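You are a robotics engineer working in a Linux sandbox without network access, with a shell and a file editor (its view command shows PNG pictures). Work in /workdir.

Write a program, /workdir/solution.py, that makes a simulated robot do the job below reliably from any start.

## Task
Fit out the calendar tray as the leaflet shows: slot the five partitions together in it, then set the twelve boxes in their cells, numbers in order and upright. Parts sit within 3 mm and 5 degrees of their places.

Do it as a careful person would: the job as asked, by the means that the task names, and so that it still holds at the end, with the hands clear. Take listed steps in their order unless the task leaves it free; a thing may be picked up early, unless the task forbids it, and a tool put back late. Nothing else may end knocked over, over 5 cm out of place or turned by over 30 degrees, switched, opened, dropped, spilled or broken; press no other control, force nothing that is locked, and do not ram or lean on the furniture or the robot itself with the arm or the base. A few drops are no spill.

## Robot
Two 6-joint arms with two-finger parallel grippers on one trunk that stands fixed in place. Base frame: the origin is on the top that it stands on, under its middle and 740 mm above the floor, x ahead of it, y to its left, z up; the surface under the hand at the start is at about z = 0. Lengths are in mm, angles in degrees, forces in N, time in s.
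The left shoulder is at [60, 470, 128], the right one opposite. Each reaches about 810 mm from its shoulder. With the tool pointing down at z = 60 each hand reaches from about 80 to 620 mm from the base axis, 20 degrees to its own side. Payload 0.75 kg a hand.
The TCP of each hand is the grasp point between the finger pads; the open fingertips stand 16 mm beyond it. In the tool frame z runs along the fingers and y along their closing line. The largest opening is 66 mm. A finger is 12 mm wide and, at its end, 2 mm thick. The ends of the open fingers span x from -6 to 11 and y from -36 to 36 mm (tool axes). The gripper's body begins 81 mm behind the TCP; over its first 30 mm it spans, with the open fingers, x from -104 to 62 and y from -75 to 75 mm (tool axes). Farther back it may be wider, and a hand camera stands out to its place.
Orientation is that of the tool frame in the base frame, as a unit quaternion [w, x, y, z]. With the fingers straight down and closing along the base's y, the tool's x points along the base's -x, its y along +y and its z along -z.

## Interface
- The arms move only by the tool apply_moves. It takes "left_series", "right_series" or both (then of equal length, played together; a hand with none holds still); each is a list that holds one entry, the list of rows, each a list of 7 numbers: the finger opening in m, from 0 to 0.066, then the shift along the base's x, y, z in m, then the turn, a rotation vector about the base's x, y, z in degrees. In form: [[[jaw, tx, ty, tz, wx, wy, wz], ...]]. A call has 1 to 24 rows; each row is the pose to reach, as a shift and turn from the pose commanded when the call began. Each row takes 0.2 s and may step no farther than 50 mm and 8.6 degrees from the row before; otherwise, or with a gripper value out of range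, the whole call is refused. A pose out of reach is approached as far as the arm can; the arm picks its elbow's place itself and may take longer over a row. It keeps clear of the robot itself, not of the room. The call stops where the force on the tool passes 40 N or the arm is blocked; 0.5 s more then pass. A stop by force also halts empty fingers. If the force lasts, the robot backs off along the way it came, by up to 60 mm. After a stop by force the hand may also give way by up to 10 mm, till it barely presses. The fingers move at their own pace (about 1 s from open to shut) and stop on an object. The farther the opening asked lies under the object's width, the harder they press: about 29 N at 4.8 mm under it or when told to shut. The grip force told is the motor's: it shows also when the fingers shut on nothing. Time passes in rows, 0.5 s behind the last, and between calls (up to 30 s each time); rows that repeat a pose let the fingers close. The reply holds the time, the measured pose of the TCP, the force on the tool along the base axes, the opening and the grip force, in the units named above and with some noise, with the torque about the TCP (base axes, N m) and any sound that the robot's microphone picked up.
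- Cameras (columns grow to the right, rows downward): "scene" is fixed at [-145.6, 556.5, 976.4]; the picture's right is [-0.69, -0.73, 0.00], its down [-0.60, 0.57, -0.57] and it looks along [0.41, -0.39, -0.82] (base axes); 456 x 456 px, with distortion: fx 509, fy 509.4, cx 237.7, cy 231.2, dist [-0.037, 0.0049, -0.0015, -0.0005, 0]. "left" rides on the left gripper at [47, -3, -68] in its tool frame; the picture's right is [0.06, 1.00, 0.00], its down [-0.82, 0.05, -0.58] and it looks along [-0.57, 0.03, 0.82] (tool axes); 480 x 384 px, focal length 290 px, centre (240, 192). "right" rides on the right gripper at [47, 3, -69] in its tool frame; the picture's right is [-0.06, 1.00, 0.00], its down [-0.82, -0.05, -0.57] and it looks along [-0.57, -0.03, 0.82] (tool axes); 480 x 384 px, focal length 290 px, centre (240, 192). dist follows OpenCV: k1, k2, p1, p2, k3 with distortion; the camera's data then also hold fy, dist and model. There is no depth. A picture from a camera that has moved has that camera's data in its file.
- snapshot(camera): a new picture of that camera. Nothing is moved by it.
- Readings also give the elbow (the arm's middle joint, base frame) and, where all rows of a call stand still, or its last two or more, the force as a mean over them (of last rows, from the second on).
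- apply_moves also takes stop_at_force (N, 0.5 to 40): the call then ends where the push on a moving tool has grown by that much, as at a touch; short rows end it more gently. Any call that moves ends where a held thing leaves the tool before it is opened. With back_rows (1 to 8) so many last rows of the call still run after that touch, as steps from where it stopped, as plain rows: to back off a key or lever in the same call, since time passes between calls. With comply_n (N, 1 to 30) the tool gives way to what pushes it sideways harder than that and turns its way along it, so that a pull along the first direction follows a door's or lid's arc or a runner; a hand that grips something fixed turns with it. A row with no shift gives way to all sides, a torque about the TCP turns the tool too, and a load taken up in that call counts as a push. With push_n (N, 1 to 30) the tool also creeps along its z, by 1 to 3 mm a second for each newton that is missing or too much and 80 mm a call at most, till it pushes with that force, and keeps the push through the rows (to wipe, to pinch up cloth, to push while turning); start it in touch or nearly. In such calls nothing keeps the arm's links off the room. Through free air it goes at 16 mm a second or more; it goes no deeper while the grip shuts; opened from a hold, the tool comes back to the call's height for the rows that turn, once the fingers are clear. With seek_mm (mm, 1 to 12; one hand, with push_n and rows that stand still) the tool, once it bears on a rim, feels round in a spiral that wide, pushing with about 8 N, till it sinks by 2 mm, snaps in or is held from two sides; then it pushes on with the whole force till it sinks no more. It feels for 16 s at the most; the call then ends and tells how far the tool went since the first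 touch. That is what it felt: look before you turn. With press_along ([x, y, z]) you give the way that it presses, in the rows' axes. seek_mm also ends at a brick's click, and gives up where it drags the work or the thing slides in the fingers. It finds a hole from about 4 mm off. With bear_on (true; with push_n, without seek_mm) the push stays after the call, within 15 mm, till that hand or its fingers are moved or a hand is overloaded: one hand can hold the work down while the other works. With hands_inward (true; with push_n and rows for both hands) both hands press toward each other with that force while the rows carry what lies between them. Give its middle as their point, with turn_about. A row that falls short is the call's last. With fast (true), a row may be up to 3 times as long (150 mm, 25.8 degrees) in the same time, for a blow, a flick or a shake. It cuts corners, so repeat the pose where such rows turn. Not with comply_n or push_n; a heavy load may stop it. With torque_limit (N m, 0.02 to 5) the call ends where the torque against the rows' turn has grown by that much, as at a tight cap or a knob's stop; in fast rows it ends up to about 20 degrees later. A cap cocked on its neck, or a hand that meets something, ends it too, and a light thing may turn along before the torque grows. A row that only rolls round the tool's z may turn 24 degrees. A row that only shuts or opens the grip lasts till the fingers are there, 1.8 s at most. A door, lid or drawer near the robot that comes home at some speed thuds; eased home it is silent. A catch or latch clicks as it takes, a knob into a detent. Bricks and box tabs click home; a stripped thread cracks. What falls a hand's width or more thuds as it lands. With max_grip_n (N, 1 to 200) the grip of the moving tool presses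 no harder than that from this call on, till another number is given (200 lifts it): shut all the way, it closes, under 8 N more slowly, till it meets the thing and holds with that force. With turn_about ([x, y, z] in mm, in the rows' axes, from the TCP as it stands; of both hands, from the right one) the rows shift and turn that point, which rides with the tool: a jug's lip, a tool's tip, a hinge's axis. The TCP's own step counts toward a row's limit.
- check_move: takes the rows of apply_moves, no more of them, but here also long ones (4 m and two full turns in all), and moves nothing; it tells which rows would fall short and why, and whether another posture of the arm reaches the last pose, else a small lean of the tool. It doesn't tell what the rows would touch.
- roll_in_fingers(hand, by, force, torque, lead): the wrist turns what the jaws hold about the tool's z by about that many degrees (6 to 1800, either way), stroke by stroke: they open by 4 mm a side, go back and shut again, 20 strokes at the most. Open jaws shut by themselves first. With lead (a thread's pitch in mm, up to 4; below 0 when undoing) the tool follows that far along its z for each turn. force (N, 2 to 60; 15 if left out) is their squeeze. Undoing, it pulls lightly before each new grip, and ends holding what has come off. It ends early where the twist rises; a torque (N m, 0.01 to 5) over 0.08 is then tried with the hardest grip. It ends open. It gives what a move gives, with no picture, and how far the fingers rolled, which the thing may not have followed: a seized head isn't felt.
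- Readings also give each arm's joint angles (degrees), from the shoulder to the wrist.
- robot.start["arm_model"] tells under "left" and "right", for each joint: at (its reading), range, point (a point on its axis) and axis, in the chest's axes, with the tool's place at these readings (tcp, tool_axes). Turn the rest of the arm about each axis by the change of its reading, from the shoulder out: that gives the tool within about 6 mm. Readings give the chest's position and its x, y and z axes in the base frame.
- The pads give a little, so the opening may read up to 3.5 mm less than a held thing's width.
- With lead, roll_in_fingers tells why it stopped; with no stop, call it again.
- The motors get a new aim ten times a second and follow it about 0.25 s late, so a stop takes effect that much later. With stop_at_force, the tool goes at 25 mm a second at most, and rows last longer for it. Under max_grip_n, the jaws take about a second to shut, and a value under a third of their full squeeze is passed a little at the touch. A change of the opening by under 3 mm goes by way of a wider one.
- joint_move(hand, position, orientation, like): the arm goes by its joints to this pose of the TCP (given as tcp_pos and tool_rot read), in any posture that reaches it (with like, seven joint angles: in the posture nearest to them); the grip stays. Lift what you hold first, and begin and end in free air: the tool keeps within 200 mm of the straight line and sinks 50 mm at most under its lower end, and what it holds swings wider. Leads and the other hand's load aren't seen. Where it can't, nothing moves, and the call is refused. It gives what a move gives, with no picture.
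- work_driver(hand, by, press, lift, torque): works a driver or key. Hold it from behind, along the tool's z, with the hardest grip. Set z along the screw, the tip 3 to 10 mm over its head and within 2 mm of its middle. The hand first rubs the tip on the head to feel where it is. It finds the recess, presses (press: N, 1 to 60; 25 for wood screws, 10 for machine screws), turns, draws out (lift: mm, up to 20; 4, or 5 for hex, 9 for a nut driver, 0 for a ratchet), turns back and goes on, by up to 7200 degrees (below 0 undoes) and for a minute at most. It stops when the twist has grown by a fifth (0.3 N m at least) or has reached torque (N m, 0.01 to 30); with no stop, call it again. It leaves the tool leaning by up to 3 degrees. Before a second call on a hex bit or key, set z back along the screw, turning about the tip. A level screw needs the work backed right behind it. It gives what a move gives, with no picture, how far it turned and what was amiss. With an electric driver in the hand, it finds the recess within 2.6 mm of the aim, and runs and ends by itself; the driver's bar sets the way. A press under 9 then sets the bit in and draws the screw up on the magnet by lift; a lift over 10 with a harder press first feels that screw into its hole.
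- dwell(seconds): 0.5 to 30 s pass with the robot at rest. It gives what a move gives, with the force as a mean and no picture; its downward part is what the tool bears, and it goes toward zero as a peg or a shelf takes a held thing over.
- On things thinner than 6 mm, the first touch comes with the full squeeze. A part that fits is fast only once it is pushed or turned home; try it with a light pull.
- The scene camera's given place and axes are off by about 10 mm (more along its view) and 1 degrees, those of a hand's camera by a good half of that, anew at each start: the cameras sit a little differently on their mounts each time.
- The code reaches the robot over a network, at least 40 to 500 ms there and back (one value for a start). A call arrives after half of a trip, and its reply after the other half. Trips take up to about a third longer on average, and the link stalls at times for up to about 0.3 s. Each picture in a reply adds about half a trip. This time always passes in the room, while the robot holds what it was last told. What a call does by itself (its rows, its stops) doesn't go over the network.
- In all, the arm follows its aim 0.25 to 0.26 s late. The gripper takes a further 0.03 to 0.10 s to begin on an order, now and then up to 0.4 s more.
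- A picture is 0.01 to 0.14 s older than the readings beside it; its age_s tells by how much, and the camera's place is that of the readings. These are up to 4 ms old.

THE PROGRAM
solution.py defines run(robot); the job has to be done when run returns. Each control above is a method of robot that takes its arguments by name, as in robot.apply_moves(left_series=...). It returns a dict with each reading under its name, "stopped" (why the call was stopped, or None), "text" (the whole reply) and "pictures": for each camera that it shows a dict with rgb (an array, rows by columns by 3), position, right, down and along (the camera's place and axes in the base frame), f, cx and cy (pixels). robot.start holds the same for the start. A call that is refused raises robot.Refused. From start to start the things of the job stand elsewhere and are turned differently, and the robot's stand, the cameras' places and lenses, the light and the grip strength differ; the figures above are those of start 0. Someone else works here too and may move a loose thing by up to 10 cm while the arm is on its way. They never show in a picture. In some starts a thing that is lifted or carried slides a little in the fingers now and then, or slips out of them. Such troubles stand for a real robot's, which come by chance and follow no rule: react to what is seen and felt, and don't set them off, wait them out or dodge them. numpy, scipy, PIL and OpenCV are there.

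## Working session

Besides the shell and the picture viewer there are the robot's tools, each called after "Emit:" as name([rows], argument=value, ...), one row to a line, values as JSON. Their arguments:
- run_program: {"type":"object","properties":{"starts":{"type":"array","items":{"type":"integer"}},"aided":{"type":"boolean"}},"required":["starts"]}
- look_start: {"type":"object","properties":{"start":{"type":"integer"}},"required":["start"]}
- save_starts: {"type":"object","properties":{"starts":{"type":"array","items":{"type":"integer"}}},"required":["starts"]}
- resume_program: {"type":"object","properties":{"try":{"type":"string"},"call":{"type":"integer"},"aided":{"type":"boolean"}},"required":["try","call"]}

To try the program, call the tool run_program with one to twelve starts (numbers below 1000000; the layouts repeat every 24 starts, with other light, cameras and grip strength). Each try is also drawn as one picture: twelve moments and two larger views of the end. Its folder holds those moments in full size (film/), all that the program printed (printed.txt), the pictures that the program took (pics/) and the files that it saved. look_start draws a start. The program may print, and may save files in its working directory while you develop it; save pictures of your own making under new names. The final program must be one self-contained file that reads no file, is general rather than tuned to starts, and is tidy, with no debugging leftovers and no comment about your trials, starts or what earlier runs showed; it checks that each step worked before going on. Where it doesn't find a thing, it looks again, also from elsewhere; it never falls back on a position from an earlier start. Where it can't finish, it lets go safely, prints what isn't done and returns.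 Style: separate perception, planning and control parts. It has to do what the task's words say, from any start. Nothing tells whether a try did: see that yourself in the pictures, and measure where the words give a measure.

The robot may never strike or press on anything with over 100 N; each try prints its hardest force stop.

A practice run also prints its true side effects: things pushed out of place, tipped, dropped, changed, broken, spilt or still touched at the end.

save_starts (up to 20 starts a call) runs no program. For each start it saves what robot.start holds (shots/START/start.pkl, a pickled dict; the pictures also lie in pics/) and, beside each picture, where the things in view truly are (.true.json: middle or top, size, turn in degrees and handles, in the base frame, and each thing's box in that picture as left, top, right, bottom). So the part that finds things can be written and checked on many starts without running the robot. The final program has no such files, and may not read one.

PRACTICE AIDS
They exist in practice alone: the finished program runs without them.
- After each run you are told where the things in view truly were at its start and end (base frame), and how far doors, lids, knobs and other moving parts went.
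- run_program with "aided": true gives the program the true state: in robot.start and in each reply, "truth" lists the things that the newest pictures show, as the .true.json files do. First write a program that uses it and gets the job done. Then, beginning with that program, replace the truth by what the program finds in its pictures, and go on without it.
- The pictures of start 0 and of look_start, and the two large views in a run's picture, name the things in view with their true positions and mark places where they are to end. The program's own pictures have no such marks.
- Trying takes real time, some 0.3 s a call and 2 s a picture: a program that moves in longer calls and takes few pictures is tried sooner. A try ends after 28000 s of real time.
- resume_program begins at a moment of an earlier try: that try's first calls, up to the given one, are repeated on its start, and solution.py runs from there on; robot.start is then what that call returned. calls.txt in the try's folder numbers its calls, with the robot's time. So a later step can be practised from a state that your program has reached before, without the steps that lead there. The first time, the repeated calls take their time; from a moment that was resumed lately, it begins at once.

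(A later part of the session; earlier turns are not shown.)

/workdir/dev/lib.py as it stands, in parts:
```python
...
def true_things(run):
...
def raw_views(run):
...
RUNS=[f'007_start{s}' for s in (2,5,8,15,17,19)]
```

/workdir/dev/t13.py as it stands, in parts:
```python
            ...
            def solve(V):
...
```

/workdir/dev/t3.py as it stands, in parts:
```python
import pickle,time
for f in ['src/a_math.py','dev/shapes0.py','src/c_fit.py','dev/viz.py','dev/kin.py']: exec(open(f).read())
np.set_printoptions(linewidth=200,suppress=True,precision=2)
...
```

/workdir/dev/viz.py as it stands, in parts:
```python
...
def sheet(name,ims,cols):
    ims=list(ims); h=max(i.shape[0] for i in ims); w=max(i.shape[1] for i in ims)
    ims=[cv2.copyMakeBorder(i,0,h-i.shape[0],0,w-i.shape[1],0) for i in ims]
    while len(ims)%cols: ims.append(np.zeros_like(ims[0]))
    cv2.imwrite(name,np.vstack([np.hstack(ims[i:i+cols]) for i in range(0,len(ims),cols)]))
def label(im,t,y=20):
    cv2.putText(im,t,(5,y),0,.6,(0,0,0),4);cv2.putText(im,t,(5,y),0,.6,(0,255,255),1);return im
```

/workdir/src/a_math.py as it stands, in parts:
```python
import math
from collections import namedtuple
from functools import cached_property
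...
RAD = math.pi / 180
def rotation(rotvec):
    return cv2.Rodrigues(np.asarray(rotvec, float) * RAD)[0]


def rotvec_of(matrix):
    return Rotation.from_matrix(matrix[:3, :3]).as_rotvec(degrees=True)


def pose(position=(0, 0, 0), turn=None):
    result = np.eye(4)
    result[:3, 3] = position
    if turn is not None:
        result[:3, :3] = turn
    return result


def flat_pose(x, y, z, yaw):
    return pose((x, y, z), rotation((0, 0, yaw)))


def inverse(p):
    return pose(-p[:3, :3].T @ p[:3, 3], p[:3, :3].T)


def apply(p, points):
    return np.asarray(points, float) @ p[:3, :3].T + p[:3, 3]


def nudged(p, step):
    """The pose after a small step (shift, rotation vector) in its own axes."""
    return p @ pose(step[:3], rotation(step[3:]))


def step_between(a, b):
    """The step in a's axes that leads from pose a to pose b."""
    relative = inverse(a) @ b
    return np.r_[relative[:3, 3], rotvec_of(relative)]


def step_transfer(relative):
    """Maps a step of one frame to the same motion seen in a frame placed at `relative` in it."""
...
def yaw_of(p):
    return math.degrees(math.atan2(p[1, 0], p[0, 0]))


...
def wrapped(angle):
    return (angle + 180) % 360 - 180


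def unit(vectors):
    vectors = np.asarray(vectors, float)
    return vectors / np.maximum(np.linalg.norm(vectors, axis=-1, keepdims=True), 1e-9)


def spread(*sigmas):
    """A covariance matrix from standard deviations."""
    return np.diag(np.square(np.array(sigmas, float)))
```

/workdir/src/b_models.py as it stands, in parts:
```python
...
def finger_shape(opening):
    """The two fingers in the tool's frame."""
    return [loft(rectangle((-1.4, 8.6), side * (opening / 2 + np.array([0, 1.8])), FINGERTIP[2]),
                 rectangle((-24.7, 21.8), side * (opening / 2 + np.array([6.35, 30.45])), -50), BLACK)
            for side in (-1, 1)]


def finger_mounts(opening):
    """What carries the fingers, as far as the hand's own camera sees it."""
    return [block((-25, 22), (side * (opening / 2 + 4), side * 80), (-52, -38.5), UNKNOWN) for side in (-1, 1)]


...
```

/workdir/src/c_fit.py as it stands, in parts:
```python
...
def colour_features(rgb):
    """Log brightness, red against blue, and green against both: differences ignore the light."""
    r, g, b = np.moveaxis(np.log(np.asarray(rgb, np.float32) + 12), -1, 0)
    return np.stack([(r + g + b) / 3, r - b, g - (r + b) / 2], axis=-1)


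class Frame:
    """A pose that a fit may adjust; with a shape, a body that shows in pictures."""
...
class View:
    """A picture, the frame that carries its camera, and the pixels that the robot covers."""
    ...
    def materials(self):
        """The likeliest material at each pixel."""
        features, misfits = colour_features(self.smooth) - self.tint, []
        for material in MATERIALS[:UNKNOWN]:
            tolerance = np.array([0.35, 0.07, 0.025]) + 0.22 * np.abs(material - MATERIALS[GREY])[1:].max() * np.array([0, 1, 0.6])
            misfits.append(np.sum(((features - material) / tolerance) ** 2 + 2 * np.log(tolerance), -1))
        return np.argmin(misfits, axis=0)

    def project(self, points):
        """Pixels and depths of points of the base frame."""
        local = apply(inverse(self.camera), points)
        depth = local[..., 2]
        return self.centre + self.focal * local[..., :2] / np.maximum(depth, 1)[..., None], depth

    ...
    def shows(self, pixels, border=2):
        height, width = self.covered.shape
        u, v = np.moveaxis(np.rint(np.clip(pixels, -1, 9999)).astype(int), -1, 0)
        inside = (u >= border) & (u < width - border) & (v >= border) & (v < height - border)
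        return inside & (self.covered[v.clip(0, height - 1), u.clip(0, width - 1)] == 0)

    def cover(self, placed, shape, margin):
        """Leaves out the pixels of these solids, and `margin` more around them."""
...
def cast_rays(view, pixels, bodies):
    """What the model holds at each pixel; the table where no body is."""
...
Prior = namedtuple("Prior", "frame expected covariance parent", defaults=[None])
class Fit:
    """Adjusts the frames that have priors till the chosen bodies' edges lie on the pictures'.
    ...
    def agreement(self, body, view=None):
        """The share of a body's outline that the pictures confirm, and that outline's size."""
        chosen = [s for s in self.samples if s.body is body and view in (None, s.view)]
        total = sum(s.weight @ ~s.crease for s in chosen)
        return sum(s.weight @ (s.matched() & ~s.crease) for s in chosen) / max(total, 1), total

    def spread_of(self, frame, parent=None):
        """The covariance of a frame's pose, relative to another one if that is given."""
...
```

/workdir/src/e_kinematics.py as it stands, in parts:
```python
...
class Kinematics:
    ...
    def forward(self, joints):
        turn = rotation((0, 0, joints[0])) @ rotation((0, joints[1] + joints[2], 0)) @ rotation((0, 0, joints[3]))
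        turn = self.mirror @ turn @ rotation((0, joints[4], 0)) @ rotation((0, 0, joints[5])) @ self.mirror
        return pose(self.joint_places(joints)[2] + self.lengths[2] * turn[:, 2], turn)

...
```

View /workdir/view/a.png

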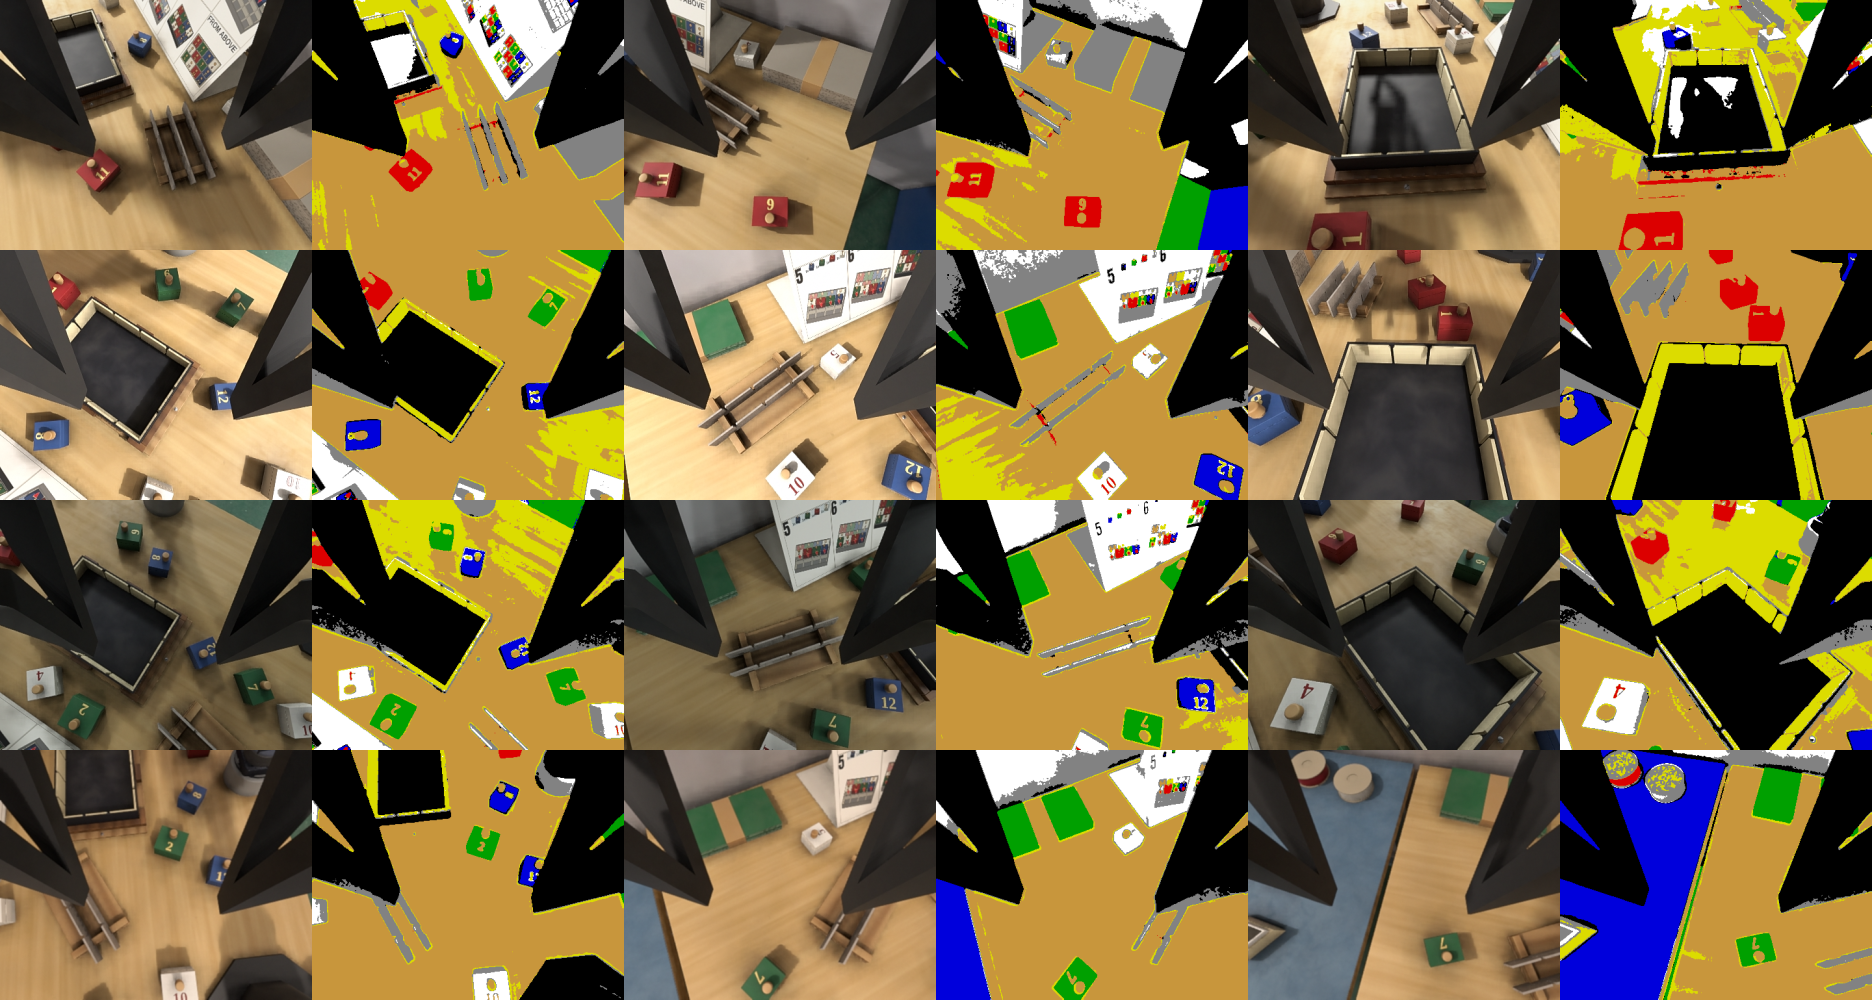

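```bash
cd /workdir; python3 - <<'E'
s=open('src/c_fit.py').read()
a=s.index('        features, misfits ='); b=s.index('    def project(')
s=s[:a]+'''        features, misfits = colour_features(self.smooth) - self.tint, []
        for material in MATERIALS[:UNKNOWN]:
            vividness = np.abs(material - MATERIALS[GREY])[1:].max()
            tolerance = np.float32([0.35, 0.07 + 0.22 * vividness, 0.025 + 0.13 * vividness])
            misfits.append(np.square(features - material) @ tolerance ** -2 + 2 * np.log(tolerance).sum())
        return np.argmin(misfits, axis=0)

'''+s[b:]
open('src/c_fit.py','w').write(s)
E
cat > src/d_find.py <<'E'


# =====================================================================================
# Perception: finding the fingers, the tray and the parts
# =====================================================================================

MAP_CORNER, MAP_STEP, MAP_SIZE = np.array([-40.0, -720.0]), 2.0, (380, 720)
LOOKS_LIKE = {GREY: (GREY, WHITE), WHITE: (GREY, WHITE), RED: (RED,), GREEN: (GREEN,), BLUE: (BLUE,)}


class Part(Frame):
    """A partition or a box."""

    def __init__(self, kind, placed):
        super().__init__(placed, kind.shape)
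        self.kind = kind
        self.seat = None
        self.merit = self.agreement = 0.0

    @property
    def is_box(self):
        return self.kind.colour != GREY

    @property
    def middle(self):
        return apply(self.pose, (0, 0, self.kind.size[2] / 2))


def locate_camera(pictures, nominal):
    """Where a camera sits in the tool's frame, from the open fingers' outline in its pictures."""
    blend = dict(pictures[0], rgb=np.mean([picture["rgb"] for picture in pictures], 0).astype(np.uint8))
    fingers, results = Frame(np.eye(4), finger_shape(WIDEST)), []
    for ahead in range(-18, 19, 6):
        camera = Frame(nudged(nominal, (0, 0, ahead, 0, 0, 0)))
        sights = [(View(blend, camera, np.eye(4)), fingers, [fingers])]
        Fit(sights, [Prior(camera, camera.pose, spread(3.5, 3.5, 3, 0.3, 0.3, 0.3))]).run(45)
        fit = Fit(sights, [Prior(camera, nominal, spread(3.5, 3.5, 7, 0.3, 0.3, 0.3))]).run(4)
        results.append((fit.agreement(fingers)[0], camera.pose))
    return max(results, key=lambda result: result[0])


def table_tint(pictures):
    """A camera's brightness and colour cast, from the wood in the part of its pictures under it."""
    features = np.concatenate([colour_features(cv2.blur(picture["rgb"], (3, 3))[:160:4, ::4]).reshape(-1, 3)
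                               for picture in pictures])
    woody = np.abs(features[:, 1] - np.percentile(features[:, 1], 65)) < 0.1
    return np.median(features[woody], axis=0) - MATERIALS[WOOD]


def from_above(view, values, height):
    """A picture's values laid out on the map of the table at a height; zero where it doesn't show."""
    lens = np.array([[view.focal, 0, view.centre[0]], [0, view.focal, view.centre[1]], [0, 0, 1]])
    plane = np.array([[MAP_STEP, 0, MAP_CORNER[0]], [0, MAP_STEP, MAP_CORNER[1]], [0, 0, height], [0, 0, 1]])
    laid = cv2.warpPerspective(np.float32(values * (view.covered == 0)), lens @ inverse(view.camera)[:3] @ plane,
                               MAP_SIZE, flags=cv2.INTER_LINEAR | cv2.WARP_INVERSE_MAP)
    near = np.zeros_like(laid)
    under = np.rint((view.camera[:2, 3] - MAP_CORNER) / MAP_STEP).astype(int)
    cv2.circle(near, under.tolist(), int(1.5 * view.camera[2, 3] / MAP_STEP), 1, -1)
    return laid * near


def footprints(view, colour, heights, closing=1):
    """The map's places over which a colour shows at all these heights."""
    shown = np.isin(view.materials, LOOKS_LIKE[colour])
    disc = cv2.getStructuringElement(cv2.MORPH_ELLIPSE, (closing, closing))
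    layers = [cv2.morphologyEx(from_above(view, shown, height), cv2.MORPH_CLOSE, disc) for height in heights]
    return np.uint8(np.min(layers, axis=0) > 0.3)


def spot_tray(view):
    """The dark rectangle in a view that is most like the tray: its rating and pose."""
    evidence = np.select([view.materials == BLACK, view.materials == WOOD, view.materials == CREAM], [1, -1, 0], 0.2)
    laid = cv2.resize(from_above(view, evidence, RIM), None, fx=0.5, fy=0.5, interpolation=cv2.INTER_AREA)
    cells = np.moveaxis(np.mgrid[-44:45, -44:45][::-1], 0, -1) * 2 * MAP_STEP
    results = []
    for yaw in range(-180, 0, 6):
        beyond = np.max(np.abs(cells @ rotation((0, 0, yaw))[:2, :2]) - INSIDE / 2 - CARD, axis=-1)
        inside, around = beyond < 0, (beyond > 10) & (beyond < 35)
        pattern = np.float32(inside / inside.sum() - around / around.sum())
        _, rating, _, place = cv2.minMaxLoc(cv2.filter2D(laid, -1, pattern, borderType=cv2.BORDER_CONSTANT))
        results.append((rating, flat_pose(*(MAP_CORNER + (2 * np.array(place) + 0.5) * MAP_STEP), 0, yaw)))
    return max(results, key=lambda result: result[0])


def spot_boxes(view):
    """For each patch of a box's colour and size, the parts that it may be."""
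    for colour in (RED, GREEN, BLUE, WHITE):
        patches = footprints(view, colour, (BOX_HEIGHT - 3, BOX_HEIGHT / 3), closing=9)
        patches = cv2.morphologyEx(patches, cv2.MORPH_OPEN, np.ones((5, 5)))
        for outline in cv2.findContours(patches, cv2.RETR_EXTERNAL, cv2.CHAIN_APPROX_SIMPLE)[0]:
            centre, sides, yaw = cv2.minAreaRect(outline)
            if 26 < MAP_STEP * min(sides) and MAP_STEP * max(sides) < 80:
                x, y = MAP_CORNER + MAP_STEP * np.array(centre)
                yield [Part(kind, flat_pose(x, y, 0, yaw + turn))
                       for kind in BOXES if kind.colour == colour for turn in (0, 90)]


def spot_partitions(view):
    """For each thin grey line, the partitions that it may be."""
    lines = footprints(view, GREY, RACK_FLOOR + np.array([14, 22, 30]))
    broad = cv2.dilate(cv2.morphologyEx(lines, cv2.MORPH_OPEN, np.ones((9, 9))), np.ones((5, 5)))
    found = cv2.HoughLinesP(lines * (1 - broad), 1, RAD, 40, minLineLength=110 / MAP_STEP, maxLineGap=14 / MAP_STEP)
    ends = MAP_CORNER + MAP_STEP * np.reshape([] if found is None else found, (-1, 2, 2))
    taken = []
    for a, b in sorted(ends, key=lambda pair: -np.linalg.norm(pair[1] - pair[0])):
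        placed = flat_pose(*(a + b) / 2, RACK_FLOOR, math.degrees(math.atan2(*(b - a)[::-1])))
        if all(np.any(np.abs(apply(inverse(other), placed[:3, 3])) > (110, 12, 1)) for other in taken):
            taken.append(placed)
            yield [Part(kind, placed) for kind in (LONG, SHORT)]


def explained_area(view, part, scene):
    """The area in mm^2 over which the part's colour shows where it should, less where it doesn't."""
    corners, depth = view.project(apply(part.pose, np.concatenate([solid.corners for solid in part.shape])))
    low, high = corners.min(0).clip(0, 1000), corners.max(0).clip(0, 1000)
    step = max(1, round(math.sqrt(np.prod(high - low) / 4000)))
    pixels = np.mgrid[int(low[0]):int(high[0]) + 1:step, int(low[1]):int(high[1]) + 1:step].reshape(2, -1).T
    pixels = pixels[view.shows(pixels)]
    hits = cast_rays(view, pixels, scene)
    u, v = pixels[(hits.body == scene.index(part)) & (hits.material == part.kind.colour)].T
    right = np.isin(view.materials[v, u], LOOKS_LIKE[part.kind.colour])
    return (2 * right.sum() - len(right)) * (step * depth.mean() / view.focal) ** 2


def fit_part(view, part, others, leeway):
    """Fits a standing part that may be `leeway` mm off, and rates the result."""
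    scene = [part, *others]
    along, yaw = (leeway, leeway) if part.is_box else (2 * leeway, leeway / 3)
    reach = 2.5 * leeway * view.focal / max(view.project(part.middle)[1], 60)
    fit = Fit([(view, part, scene)], [Prior(part, part.pose, spread(along, leeway, 2, 0.5, 0.5, yaw))])
    part.agreement, size = fit.run(min(max(reach, 5), 40)).agreement(part)
    part.merit = explained_area(view, part, scene) * part.agreement if size > 15 else 0
    return part


def identify(view, options, others):
    """The option that explains the picture best; a box is also tried with its knob on the other side."""
    rated = [fit_part(view, part, others, leeway=4) for part in options]
    for part in [part for part in rated if part.is_box and part.merit > 0]:
        rated.append(fit_part(view, Part(part.kind, part.pose @ flat_pose(0, 0, 0, 180)), others, leeway=0.5))
    return max(rated, key=lambda part: part.merit)


def shown_share(view, part):
    """The share of a part's extent that lies in the picture and beside the fingers."""
    grid = np.mgrid[-0.5:0.5:5j, -0.5:0.5:3j, 0:1:2j].reshape(3, -1).T * part.kind.size
    pixels, depth = view.project(apply(part.pose, grid))
    return np.mean(view.shows(pixels) & (depth > 20))
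E
cat > src/f_calibration.py <<'E'


# =====================================================================================
# Perception: where the hands truly are
# =====================================================================================

class Calibration:
    """A Kalman filter over each arm's errors and the tray's pose, fed by pictures of the tray.

    An arm's errors: its base's pose, its joints' offsets, the sag of shoulder and elbow,
    the tool's pose on the wrist, and what is left at the posture of its latest picture.
    """

    ARM_SPREAD = np.array([2, 2, 2, 0.3, 0.3, 0.3, 1.3, 1.3, 1.6, 2.6, 1.6, 2.6, 1, 0.3,
                           0.7, 0.7, 0.7, 0.3, 0.3, 0.3, 0.5, 0.5, 0.5, 0.2, 0.2, 0.1])
    TRAY_SPREAD = np.array([15, 15, 0.3, 0.05, 0.05, 4])

    def __init__(self, kinematics):
        self.kinematics, count = kinematics, len(self.ARM_SPREAD)
        self.slots = {side: np.arange(count) + i * count for i, side in enumerate(kinematics)}
        self.covariance = spread(*self.ARM_SPREAD, *self.ARM_SPREAD, *self.TRAY_SPREAD)
        self.errors = np.zeros(2 * count)
        self.tray = Frame(np.eye(4), TRAY)
        for side in kinematics:
            position = self._jacobian(side, np.array([45, 10, 80, 0, 90, 45.0]), relative=False)[:3]
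            gain = self.covariance @ position.T
            self.covariance -= gain @ np.linalg.solve(position @ gain + spread(4, 4, 4), gain.T)

    def _joint_errors(self, side, joints, errors):
        upper = math.sin(RAD * (joints[1] + self.kinematics[side].crank))
        fore = math.sin(RAD * (joints[1] + joints[2]))
        return errors[6:12] + (0, errors[12] * 0.75 * (upper + fore), errors[13] * fore, 0, 0, 0)

    def _mountings(self, side, errors):
        shoulder = pose(self.kinematics[side].shoulder)
        return nudged(shoulder, errors[:6]) @ inverse(shoulder), nudged(np.eye(4), errors[14:20] + errors[20:])

    def hand(self, side, joints, errors=None):
        """The tool's true pose at these readings of the joints."""
        errors = self.errors[self.slots[side]] if errors is None else errors
        base, tool = self._mountings(side, errors)
        return base @ self.kinematics[side].forward(joints + self._joint_errors(side, joints, errors)) @ tool

    def joints(self, side, hands):
        """The readings at which the tool truly has this pose, or these poses."""
        errors = self.errors[self.slots[side]]
        base, tool = self._mountings(side, errors)
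        true = self.kinematics[side].solve(inverse(base) @ hands @ inverse(tool))
        return true - self._joint_errors(side, true - errors[6:12], errors)

    def _jacobian(self, side, joints, relative=True):
        """How the errors move the hand, or move it against the tray."""
        errors, here = self.errors[self.slots[side]], self.hand(side, joints)
        jacobian = np.zeros((6, len(self.covariance)))
        for slot, change in zip(self.slots[side], 0.01 * np.eye(len(errors))):
            jacobian[:, slot] = step_between(here, self.hand(side, joints, errors + change)) / 0.01
        if relative:
            jacobian[:, -6:] = -step_transfer(inverse(self.tray.pose) @ here)
        return jacobian

    def expect(self, view):
        """Puts a view where the filter has it and gives the prior for fitting it to the tray."""
        local = self.slots[view.side][20:]
        self.errors[local] = self.covariance[local] = self.covariance[:, local] = 0
        self.covariance[local, local] = self.ARM_SPREAD[20:] ** 2
        view.carrier.pose = self.hand(view.side, view.joints)
        jacobian = self._jacobian(view.side, view.joints)
        return Prior(view.carrier, view.carrier.pose, jacobian @ self.covariance @ jacobian.T)

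    def learn(self, view, fit):
        """Takes up what a fit has found about the hand's pose against the tray."""
        before, seen = self.covariance, inverse(self.tray.pose) @ view.carrier.pose
        jacobian = self._jacobian(view.side, view.joints)
        expected = jacobian @ before @ jacobian.T
        gain = before @ jacobian.T @ np.linalg.inv(expected)
        for _ in range(3):
            step = gain @ step_between(self.hand(view.side, view.joints), self.tray.pose @ seen)
            self.errors += step[:-6]
            self.tray.pose = nudged(self.tray.pose, step[-6:])
        self.covariance = before - gain @ (expected - fit.spread_of(view.carrier)) @ gain.T
E
python3 - <<'E'
s=open('/workdir/src/f_calibration.py').read()
s=s.replace('''        upper = math.sin(RAD * (joints[1] + self.kinematics[side].crank))
        fore = math.sin(RAD * (joints[1] + joints[2]))
        return errors[6:12] + (0, errors[12] * 0.75 * (upper + fore), errors[13] * fore, 0, 0, 0)
''','''        upper = np.sin(RAD * (joints[..., 1:2] + self.kinematics[side].crank))
        fore = np.sin(RAD * (joints[..., 1:2] + joints[..., 2:3]))
        return errors[6:12] + errors[12] * 0.75 * (upper + fore) * np.eye(6)[1] + errors[13] * fore * np.eye(6)[2]
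''')
open('/workdir/src/f_calibration.py','w').write(s)
E
cat > dev/t16.py <<'E'
exec(open('/workdir/dev/lib.py').read())
D=pickle.load(open('dev/truecam.pkl','rb'))
def prepare(run,verbose=True):
    V=raw_views(run); t0=time.time()
    for h in ('left','right'):
        W=[v for v in V if v.hand==h]; P=[v.picture for v in W[:8]]
        a,m=locate_camera(P,W[0].mount); tint=table_tint(P)
        for v in W:
            v.mount=m; v.tint=tint; v.side=h; v.joints=v.q; v.cover(v.carrier.pose,finger_shape(66)+finger_mounts(66),4)
    cal=Calibration({h:[v for v in V if v.hand==h][0].k for h in ('left','right')}); t1=time.time()
    S=sorted([(*spot_tray(v),v) for v in V if v.tag in('start','snap survey')],key=lambda r:-r[0]); t2=time.time()
    if verbose: print(run,D[run]['tray'][:2,3],[(round(s[0],2),*s[1][:2,3].astype(int).tolist(),round(yaw_of(s[1]))) for s in S[:9]])
    cal.tray.pose=S[0][1]; A=[]
    for v in [s[2] for s in S if s[0]>.9]+[v for v in V if v.tag=='snap tray']:
        f=Fit([(v,cal.tray,[cal.tray])],[cal.expect(v)]).run(45); a=f.agreement(cal.tray); A.append(a)
        if a[0]>.7 and a[1]>60: cal.learn(v,f)
    if verbose: print(np.array(A).T.round(1),cal.tray.pose[:3,3],yaw_of(cal.tray.pose),np.diff([t0,t1,t2,time.time()]))
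    for v in V: v.carrier.pose=cal.hand(v.side,v.joints)
    return V,cal
if __name__=='__main__':
  for run in RUNS:
    V,cal=prepare(run)
    G=D[run]['tray']@pose((0,0,.4))@inverse(cal.tray.pose)
    E=np.array([np.r_[(G@v.carrier.pose)[:3,3]-d['true'][:3,3],rotvec_of((G@v.carrier.pose)[:3,:3]@d['true'][:3,:3].T)] for v,d in zip(V,D[run]['views']) if np.sqrt(np.diag(d['cov']))[:3].max()<.8])
    print('  rms',np.sqrt((E**2).mean(0)),'max',abs(E).max(0))
E
python3 dev/t16.py
```

```text
007_start2 [324.99 -29.74] [(1.23, 325, -39, -90), (1.1, 317, -35, -90), (1.03, 301, -39, -84), (1.0, 325, -23, -90), (0.98, 321, -27, -90), (0.98, 309, -19, -96), (0.91, 321, -47, -90), (0.84, 317, -31, -90), (0.83, 105, -447, -90)]
[[  0.9   1.    0.9   1.    0.8   1.    0.8   1.    1.    1.    1.    1.    1.    0.9   1. ]
 [171.1 193.7 129.4 125.1  97.7  84.6  94.4 324.7 362.  294.  509.2 330.  398.7 360.  281.4]] [323.57 -29.5    0.05] -89.90985406797091 [0.42 1.98 1.3 ]
  rms [0.82 0.46 0.72 0.17 0.23 0.06] max [1.72 0.95 2.44 0.55 0.57 0.21]
007_start5 [324.86  70.16] [(1.4, 313, 61, -90), (1.27, 301, 69, -90), (1.17, 317, 65, -90), (1.13, 309, 61, -84), (0.93, 313, 65, -90), (0.82, 553, -595, -174), (0.67, 273, 13, -180), (0.66, 89, -471, -90), (0.64, 309, 21, -180)]
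[[  1.    1.    1.    1.    1.    0.9   0.9   0.9   1.    0.9   1.    1.    1. ]
 [224.4 233.2 168.6 223.8 100.3 275.8 322.4 305.9 256.2 376.9 384.1 400.5 289.2]] [323.38  71.49   0.08] -89.84663840413153 [0.45 1.94 0.92]
  rms [1.   0.84 0.54 0.21 0.26 0.07] max [2.33 1.79 1.33 0.43 0.99 0.14]
007_start8 [325.19 -30.16] [(1.46, 353, -15, -90), (1.18, 317, -39, -90), (1.07, 305, -43, -90), (1.02, 305, -39, -90), (1.02, 77, 429, -36), (0.97, 317, -39, -90), (0.86, 341, -27, -90), (0.78, 341, -31, -90), (0.78, 305, -35, -90)]
[[  0.7   1.    1.    1.    1.    0.9   1.    1.    1.    0.9   1.    1.    0.9   0.9]
 [133.6 173.2 157.7 139.4  78.5 120.  354.5 371.  393.  367.6 402.4 372.1 351.2 304.6]] [323.54 -30.55   0.04] -89.37542385370305 [0.38 1.83 0.95]
  rms [0.79 0.58 0.89 0.27 0.18 0.1 ] max [1.8  1.35 2.13 0.83 0.53 0.28]
007_start15 [324.74  69.86] [(1.22, 325, 49, -84), (1.17, 321, 49, -84), (1.08, 341, 65, -90), (1.06, 317, 57, -96), (0.99, 333, 37, -90), (0.76, 329, 49, -90), (0.74, 65, 417, -168), (0.72, 325, 65, -90), (0.7, 341, 57, -90)]
[[  1.    1.    0.8   0.9   0.9   1.    0.9   0.9   1.    1.    1.    1.    1. ]
 [182.1 204.6 110.3 133.4  57.3 257.5 283.2 248.7 314.8 373.3 311.1 362.  315.7]] [320.86  71.34   0.05] -89.78261457131383 [0.38 1.83 0.98]
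  rms [0.77 0.69 0.56 0.25 0.23 0.15] max [1.98 1.89 1.25 0.64 0.54 0.61]
007_start17 [324.7   69.97] [(1.31, 321, 73, -84), (1.3, 313, 73, -84), (1.18, 321, 73, -90), (1.01, 321, 85, -90), (0.99, 49, -415, -126), (0.92, 361, 77, -96), (0.7, 329, 69, -90), (0.59, 89, -423, -48), (0.58, 621, 213, -180)]
[[  1.    1.    0.9   1.    1.    0.7   1.    0.9   0.9   0.9   1.    1.    1.    0.9]
 [154.6 242.2 120.5 148.2  83.6 118.  346.  334.1 290.5 253.3 336.4 306.9 330.3 332.2]] [325.59  68.85   0.07] -90.45783773838204 [0.57 1.86 0.86]
  rms [0.54 0.86 0.76 0.31 0.26 0.12] max [1.5  2.14 2.46 1.05 0.73 0.43]
007_start19 [275.55 -29.78] [(1.43, 257, -39, -96), (1.36, 257, -31, -84), (1.29, 257, -11, -90), (1.27, 253, -7, -90), (1.09, 265, -31, -90), (0.88, 233, 21, -180), (0.69, 85, 481, -72), (0.67, 109, -415, -138), (0.64, 285, -39, -96)]
[[  1.    1.    1.    1.    1.    1.    1.    1.    1.    1.    1.    1.    1. ]
 [127.  262.8 214.1  50.4 161.5 339.9 319.3 334.3 352.6 341.1 363.5 302.9 260.1]] [275.37 -30.93   0.05] -90.23363485543426 [0.4  1.82 0.82]
  rms [1.12 0.9  0.47 0.32 0.23 0.13] max [2.87 2.56 1.05 1.15 0.45 0.41]
```

```bash
cd /workdir; cat >> src/d_find.py <<'E'


def overlap(a, b):
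    """Whether two standing parts would be in each other's place."""
    def outline(part):
        return tuple(part.pose[:2, 3].tolist()), tuple((part.kind.size[:2] + (-8, -8 if part.is_box else 8)).tolist()), yaw_of(part.pose)
    return cv2.rotatedRectangleIntersection(outline(a), outline(b))[0] != cv2.INTERSECT_NONE


def credible(part):
    return part.agreement > 0.55 and part.merit > (700 if part.is_box else 250)


def find_parts(views, known, tray):
    """The parts that the views show besides the known ones, each from its best view."""
    sightings = [(view, options) for view in views for options in (*spot_boxes(view), *spot_partitions(view))]

    def clearness(sighting):
        view, options = sighting
        distance = np.linalg.norm(options[0].middle - view.camera[:3, 3])
        return min(shown_share(view, part) for part in options) - distance / 1500

    found = []
    for view, options in sorted(sightings, key=clearness, reverse=True):
        if not any(overlap(options[-1], other) for other in known + found):
            part = identify(view, options, [tray, *known, *found])
            if credible(part) and not any(overlap(part, other) for other in known + found):
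                found.append(part)
    return found
E
cat > dev/t17.py <<'E'
__name__='x'
exec(open('/workdir/dev/t16.py').read())
for run in RUNS:
    V,cal=prepare(run,False); T=true_things(run); t=time.time()
    F=find_parts([v for v in V if v.tag in('start','snap survey')],[],cal.tray)
    G=D[run]['tray']@inverse(cal.tray.pose); print(run,len(T),len(F),round(time.time()-t,1)); used=set(); E=[]
    for p in F:
        P=G@p.pose; t=min(T,key=lambda t:np.linalg.norm(t.pose[:2,3]-P[:2,3])); e=step_between(t.pose,P); yw=wrapped(yaw_of(P)-yaw_of(t.pose))
        if not p.is_box: yw=wrapped(2*yw)/2
        ok=t.kind is p.kind and np.linalg.norm(e[:2])<5 and abs(yw)<5
        if ok: used.add(t);E.append([*e[:3],yw,p.agreement,p.merit])
        else: print('   BAD',p.kind.name,P[:3,3],round(yaw_of(P)),'ag',round(p.agreement,2),round(p.merit),'nearest',t.kind.name,e[:3],round(yw))
    print('   max',abs(np.array(E)).max(0),'min',np.array(E).min(0)[4:],'missing',[(t.kind.name,t.pose[:2,3]) for t in T if t not in used])
E
python3 dev/t17.py
```

```text
007_start2 16 19 4.5
   BAD box 12 [101.55 214.27   1.12] 162 ag 1.0 763 nearest box 2 [106.29 -25.76   1.12] 7
   BAD box 7 [ 435.47 -648.8     0.41] 180 ag 0.65 1282 nearest box 6 [210.1   -6.7    0.41] -106
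   BAD box 2 [669.86 448.56   1.83] 177 ag 0.64 1286 nearest box 5 [168.53 188.98   1.83] 171
   max [   2.16    1.02    1.      0.75    1.   2513.95] min [  0.72 826.3 ] missing []
007_start5 16 19 4.1
   BAD short partition [477.68 432.31   4.48] -78 ag 0.82 1262 nearest long partition [-19.99  -1.19  -0.52] 0
   BAD box 12 [255.52 264.8   -0.14] 39 ag 1.0 1283 nearest box 10 [ 123.77 -115.72   -0.14] 112
   BAD box 2 [611.53 413.47   2.03] 87 ag 0.79 1305 nearest long partition [ 26.27 125.82  -2.97] 165
   BAD box 8 [ 364.   -684.66   -1.77] -89 ag 0.71 1111 nearest box 6 [-269.17  103.44   -1.77] 156
   BAD box 7 [675.35 545.18   1.45] 177 ag 0.68 746 nearest long partition [-89.3  215.63  -3.55] -105
   max [   2.1     2.07    2.39    0.7     1.   2819.72] min [   0.72 1090.96] missing [('long partition', array([483., 413.])), ('box 4', array([ 613., -195.]))]
007_start8 17 18 3.2
   BAD box 10 [ 604.08 -380.69   -2.64] -88 ag 0.59 1928 nearest box 11 [46.33 85.46 -2.64] 79
   max [   1.5     1.9     3.74    0.74    1.   2519.25] min [   0.88 1064.2 ] missing []
007_start15 16 17 4.4
   BAD box 8 [275.49 258.01  -0.54] -126 ag 0.96 953 nearest box 7 [-82.38 -65.41  -0.54] -174
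   max [   1.6     0.83    2.81    0.53    1.   2475.74] min [   0.84 1127.51] missing []
007_start17 16 18 4.0
   BAD box 12 [256.53 388.46  -0.79] -98 ag 1.0 959 nearest box 10 [-72.5  -55.21  -0.79] 81
   BAD long partition [446.76 371.95   3.75] 72 ag 0.9 1963 nearest long partition [13.7  -3.16 -1.25] 0
   BAD box 2 [616.77 411.36  -1.08] -3 ag 0.76 1959 nearest long partition [-76.32 146.34  -6.08] 105
   max [   2.41    1.88    2.17    0.35    1.   2107.69] min [   0.79 1099.74] missing [('long partition', array([454., 384.]))]
007_start19 17 16 4.0
   max [   1.66    1.1     1.85    0.48    1.   2270.82] min [  0.56 576.83] missing [('box 5', array([ 88., -24.]))]
```

```bash
cd /workdir; cat > dev/t18.py <<'E'
__name__='x'
exec(open('/workdir/dev/t16.py').read())
cols=np.array([(60,150,200),(0,0,0),(0,220,220),(130,130,130),(0,0,220),(0,160,0),(220,0,0),(255,255,255)],np.uint8)
ims=[]
for run,p in ((RUNS[1],(613,-195,17)),(RUNS[5],(88,-24,17)),(RUNS[3],(275,258,17)),(RUNS[1],(483,413,21))):
    V,cal=prepare(run,False)
    for v in V:
        if v.tag not in('start','snap survey'): continue
        px,d=v.project(np.array(p,float))
        if d>50 and v.shows(px,10) and d<560 and len(ims)<40:
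            r=int(290*(60 if p[2]==17 else 130)/d)
            c=lambda im:cv2.resize(cv2.getRectSubPix(np.ascontiguousarray(im),(2*r,2*r),tuple(px.tolist())),(190,190),interpolation=cv2.INTER_NEAREST)[::-1,::-1]
            fp=footprints(v,WHITE,(30,11),9) if p[2]==17 else footprints(v,GREY,RACK_FLOOR + np.array([14, 22, 30]))
            m=cv2.resize(cv2.getRectSubPix(fp*255,(60,60) if p[2]==17 else (130,130),tuple(((np.array(p[:2])-MAP_CORNER)/2).tolist())),(190,190),interpolation=cv2.INTER_NEAREST)
            ims.append(label(np.hstack([c(v.rgb[:,:,::-1]),c(cols[v.materials]),np.dstack([m]*3)]),f'{run[4:]} {d:.0f}'))
sheet('view/a.png',ims,3)
E
python3 dev/t18.py
```

```text
(no output)
```

View /workdir/view/a.png

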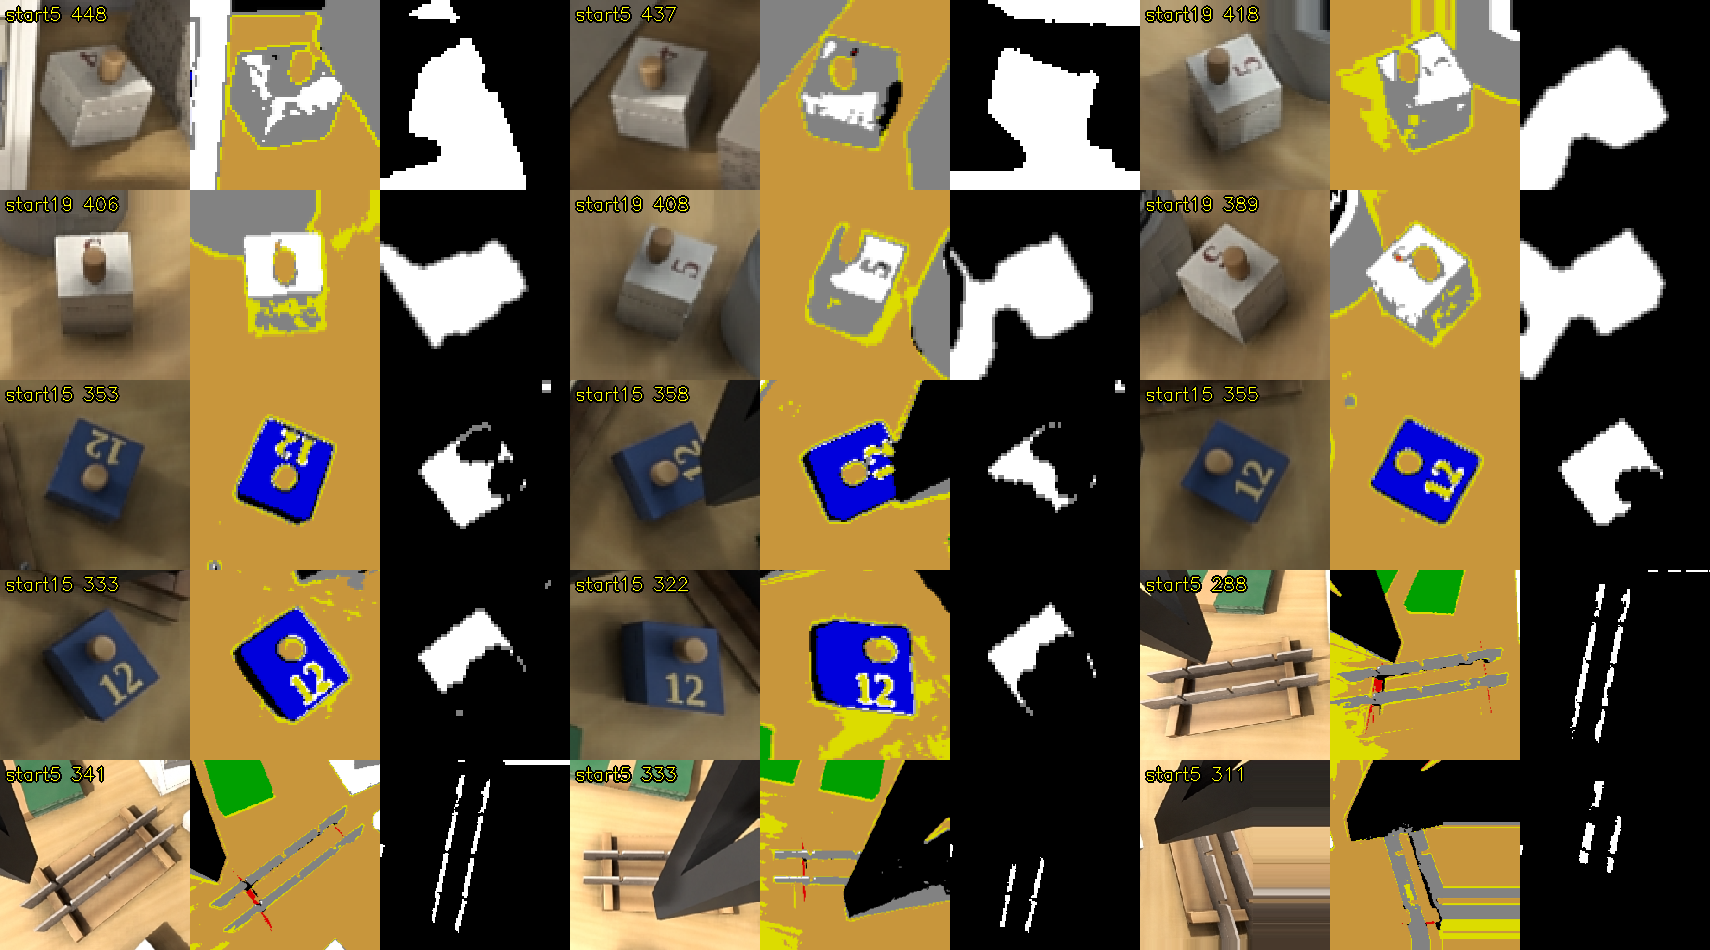

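```bash
cd /workdir; python3 - <<'E'
s=open('src/d_find.py').read()
a=s.index('def footprints('); b=s.index('def spot_tray')
s=s[:a]+'''def footprints(view, colour, heights, closing=1):
    """The map's places over which a colour shows at all these heights."""
    shown = np.isin(view.materials, LOOKS_LIKE[colour])
    disc = cv2.getStructuringElement(cv2.MORPH_ELLIPSE, (closing, closing))
    layers = [cv2.morphologyEx(from_above(view, shown, height), cv2.MORPH_CLOSE, disc) for height in heights]
    return np.uint8(np.min(layers, axis=0) > (0.3 if colour == GREY else 0.7))


'''+s[b:]
a=s.index('def spot_boxes('); b=s.index('def identify')
s=s[:a]+'''def spot_boxes(view):
    """For each patch of a box's colour and size, the parts that it may be."""
    for colour, closing in itertools.product((RED, GREEN, BLUE, WHITE), (9, 3)):
        patches = footprints(view, colour, (BOX_HEIGHT - 1, BOX_HEIGHT / 2), closing)
        patches = cv2.morphologyEx(patches, cv2.MORPH_OPEN, np.ones((3, 3)))
        for outline in cv2.findContours(patches, cv2.RETR_EXTERNAL, cv2.CHAIN_APPROX_SIMPLE)[0]:
            centre, sides, yaw = cv2.minAreaRect(outline)
            if 26 < MAP_STEP * min(sides) and MAP_STEP * max(sides) < 72:
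                x, y = MAP_CORNER + MAP_STEP * np.array(centre)
                yield [Part(kind, flat_pose(x, y, 0, yaw + turn))
                       for kind in BOXES if kind.colour == colour for turn in (0, 90)]


def spot_partitions(view):
    """For each thin grey line, the partitions that it may be: either kind, from either end."""
    lines = footprints(view, GREY, RACK_FLOOR + np.array([14, 22, 30]))
    lines *= 1 - cv2.dilate(cv2.morphologyEx(lines, cv2.MORPH_OPEN, np.ones((9, 9))), np.ones((5, 5)))
    found = cv2.HoughLinesP(lines, 1, RAD, 40, minLineLength=100 / MAP_STEP, maxLineGap=14 / MAP_STEP)
    points = MAP_CORNER + MAP_STEP * np.argwhere(lines)[:, ::-1]
    ends = MAP_CORNER + MAP_STEP * np.reshape([] if found is None else found, (-1, 2, 2))
    for a, b in sorted(ends, key=lambda pair: -np.linalg.norm(pair[1] - pair[0])):
        direction = unit(b - a)
        along, across = ((points - (a + b) / 2) @ np.c_[direction, direction[::-1] * (1, -1)]).T
        on_line = (np.abs(across) < 7) & (np.abs(along) < 170)
        if on_line.sum() > 40:
            own, points = points[on_line], points[~on_line]
            centre, direction = own.mean(0), np.linalg.eigh(np.cov(own.T))[1][:, 1]
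            first, last = np.percentile((own - centre) @ direction, (0.5, 99.5))
            yaw = math.degrees(math.atan2(direction[1], direction[0]))
            yield [Part(kind, flat_pose(*(centre + direction * middle), RACK_FLOOR, yaw)) for kind in (LONG, SHORT)
                   for middle in (first + kind.size[0] / 2, last - kind.size[0] / 2)]


def seen_materials(view, part, scene):
    """The picture's materials where the model shows the part's body, and its knob; and mm^2 a sample."""
    corners, depth = view.project(apply(part.pose, np.concatenate([solid.corners for solid in part.shape])))
    low, high = corners.min(0).clip(0, 1000).astype(int), corners.max(0).clip(0, 1000).astype(int)
    step = max(1, round(math.sqrt(np.prod(high - low) / 4000)))
    pixels = np.mgrid[low[0]:high[0] + 1:step, low[1]:high[1] + 1:step].reshape(2, -1).T
    pixels = pixels[view.shows(pixels)]
    hits, seen = cast_rays(view, pixels, scene), view.materials[pixels[:, 1], pixels[:, 0]]
    own = hits.body == scene.index(part)
    return (seen[own & (hits.material != WOOD)], seen[own & (hits.material == WOOD)],
            (step * depth.mean() / view.focal) ** 2)


def rate_part(view, part, scene, fit):
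    """The merit is the area that the part explains, as far as its outline and its knob are confirmed."""
    body, knob, sample = seen_materials(view, part, scene)
    part.agreement, outline = fit.agreement(part, view)
    area = sample * (np.isin(body, LOOKS_LIKE[part.kind.colour]).sum() - np.sum(body == WOOD))
    knobbed = np.isin(knob, (WOOD, CREAM)).sum() / max(len(knob), 1) if part.is_box else 1
    part.merit = area * part.agreement ** 2 * min(1, knobbed / 0.9) ** 2 if outline > 15 else 0


def fit_part(view, part, others, leeway):
    """Fits a standing part that may be `leeway` mm off, and rates the result."""
    scene = [part, *others]
    along, yaw = (leeway, leeway) if part.is_box else (1.5 * leeway, leeway / 3)
    reach = 2.5 * leeway * view.focal / max(view.project(part.middle)[1], 60)
    fit = Fit([(view, part, scene)], [Prior(part, part.pose, spread(along, leeway, 2, 0.5, 0.5, yaw))])
    rate_part(view, part, scene, fit.run(min(max(reach, 4), 40)))
    return part


'''+s[b:]
s=s.replace('''    for part in [part for part in rated if part.is_box and part.merit > 0]:''','''    for part in [part for part in rated if part.is_box and part.agreement > 0.4]:''')
s=s.replace('part.merit > (700 if part.is_box else 250)','part.merit > (600 if part.is_box else 200)')
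open('src/d_find.py','w').write(s)
s=open('src/a_math.py').read()
open('src/a_math.py','w').write(s.replace('import math\n','import itertools\nimport math\n'))
E
python3 dev/t17.py
```

```text
007_start2 16 17 3.5
   BAD box 12 [101.04 214.37   0.22] 161 ag 1.0 748 nearest box 2 [106.8  -25.63   0.22] 6
   BAD short partition [ 361.44 -273.54    4.77] 95 ag 0.78 247 nearest short partition [-29.57   0.02  -0.23] 0
   max [   1.18    0.76    1.25    0.63    1.   2541.5 ] min [  0.73 846.63] missing [('short partition', array([ 364., -303.]))]
007_start5 16 17 4.8
   BAD short partition [442.43 424.74   5.04] 102 ag 0.84 1344 nearest long partition [-19.48  -1.55   0.04] 0
   BAD box 12 [255.49 264.83  -0.11] 39 ag 1.0 1181 nearest box 10 [ 123.74 -115.74   -0.11] 112
   max [   2.1     2.05    1.6     1.17    1.   2759.65] min [  0.72 993.79] missing [('long partition', array([448., 406.]))]
007_start8 17 17 3.4
   max [   1.83    1.82    3.75    0.81    1.   2495.21] min [  0.87 931.77] missing []
007_start15 16 17 4.7
   BAD box 12 [278.22 255.8    0.23] -126 ag 0.96 972 nearest box 7 [-82.2  -68.92   0.23] -174
   max [   1.63    1.22    2.21    0.57    1.   2348.44] min [   0.84 1033.02] missing []
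007_start17 16 18 3.9
   BAD box 12 [256.5  388.45  -0.72] -98 ag 1.0 918 nearest box 10 [-72.48 -55.19  -0.72] 81
   BAD short partition [396.92  62.92   4.45] 90 ag 0.93 223 nearest box 1 [-68.48  60.38   4.45] 81
   max [   2.41    2.43    2.17    0.49    1.   2068.28] min [  0.79 863.22] missing []
007_start19 17 17 3.4
   BAD box 9 [ 66.22 243.84   1.94] 149 ag 0.79 978 nearest box 2 [-6.47 -1.24  1.94] -1
   max [   2.79    1.12    1.69    0.5     1.   2316.65] min [  0.65 442.08] missing [('box 2', array([ 60., 246.]))]
```

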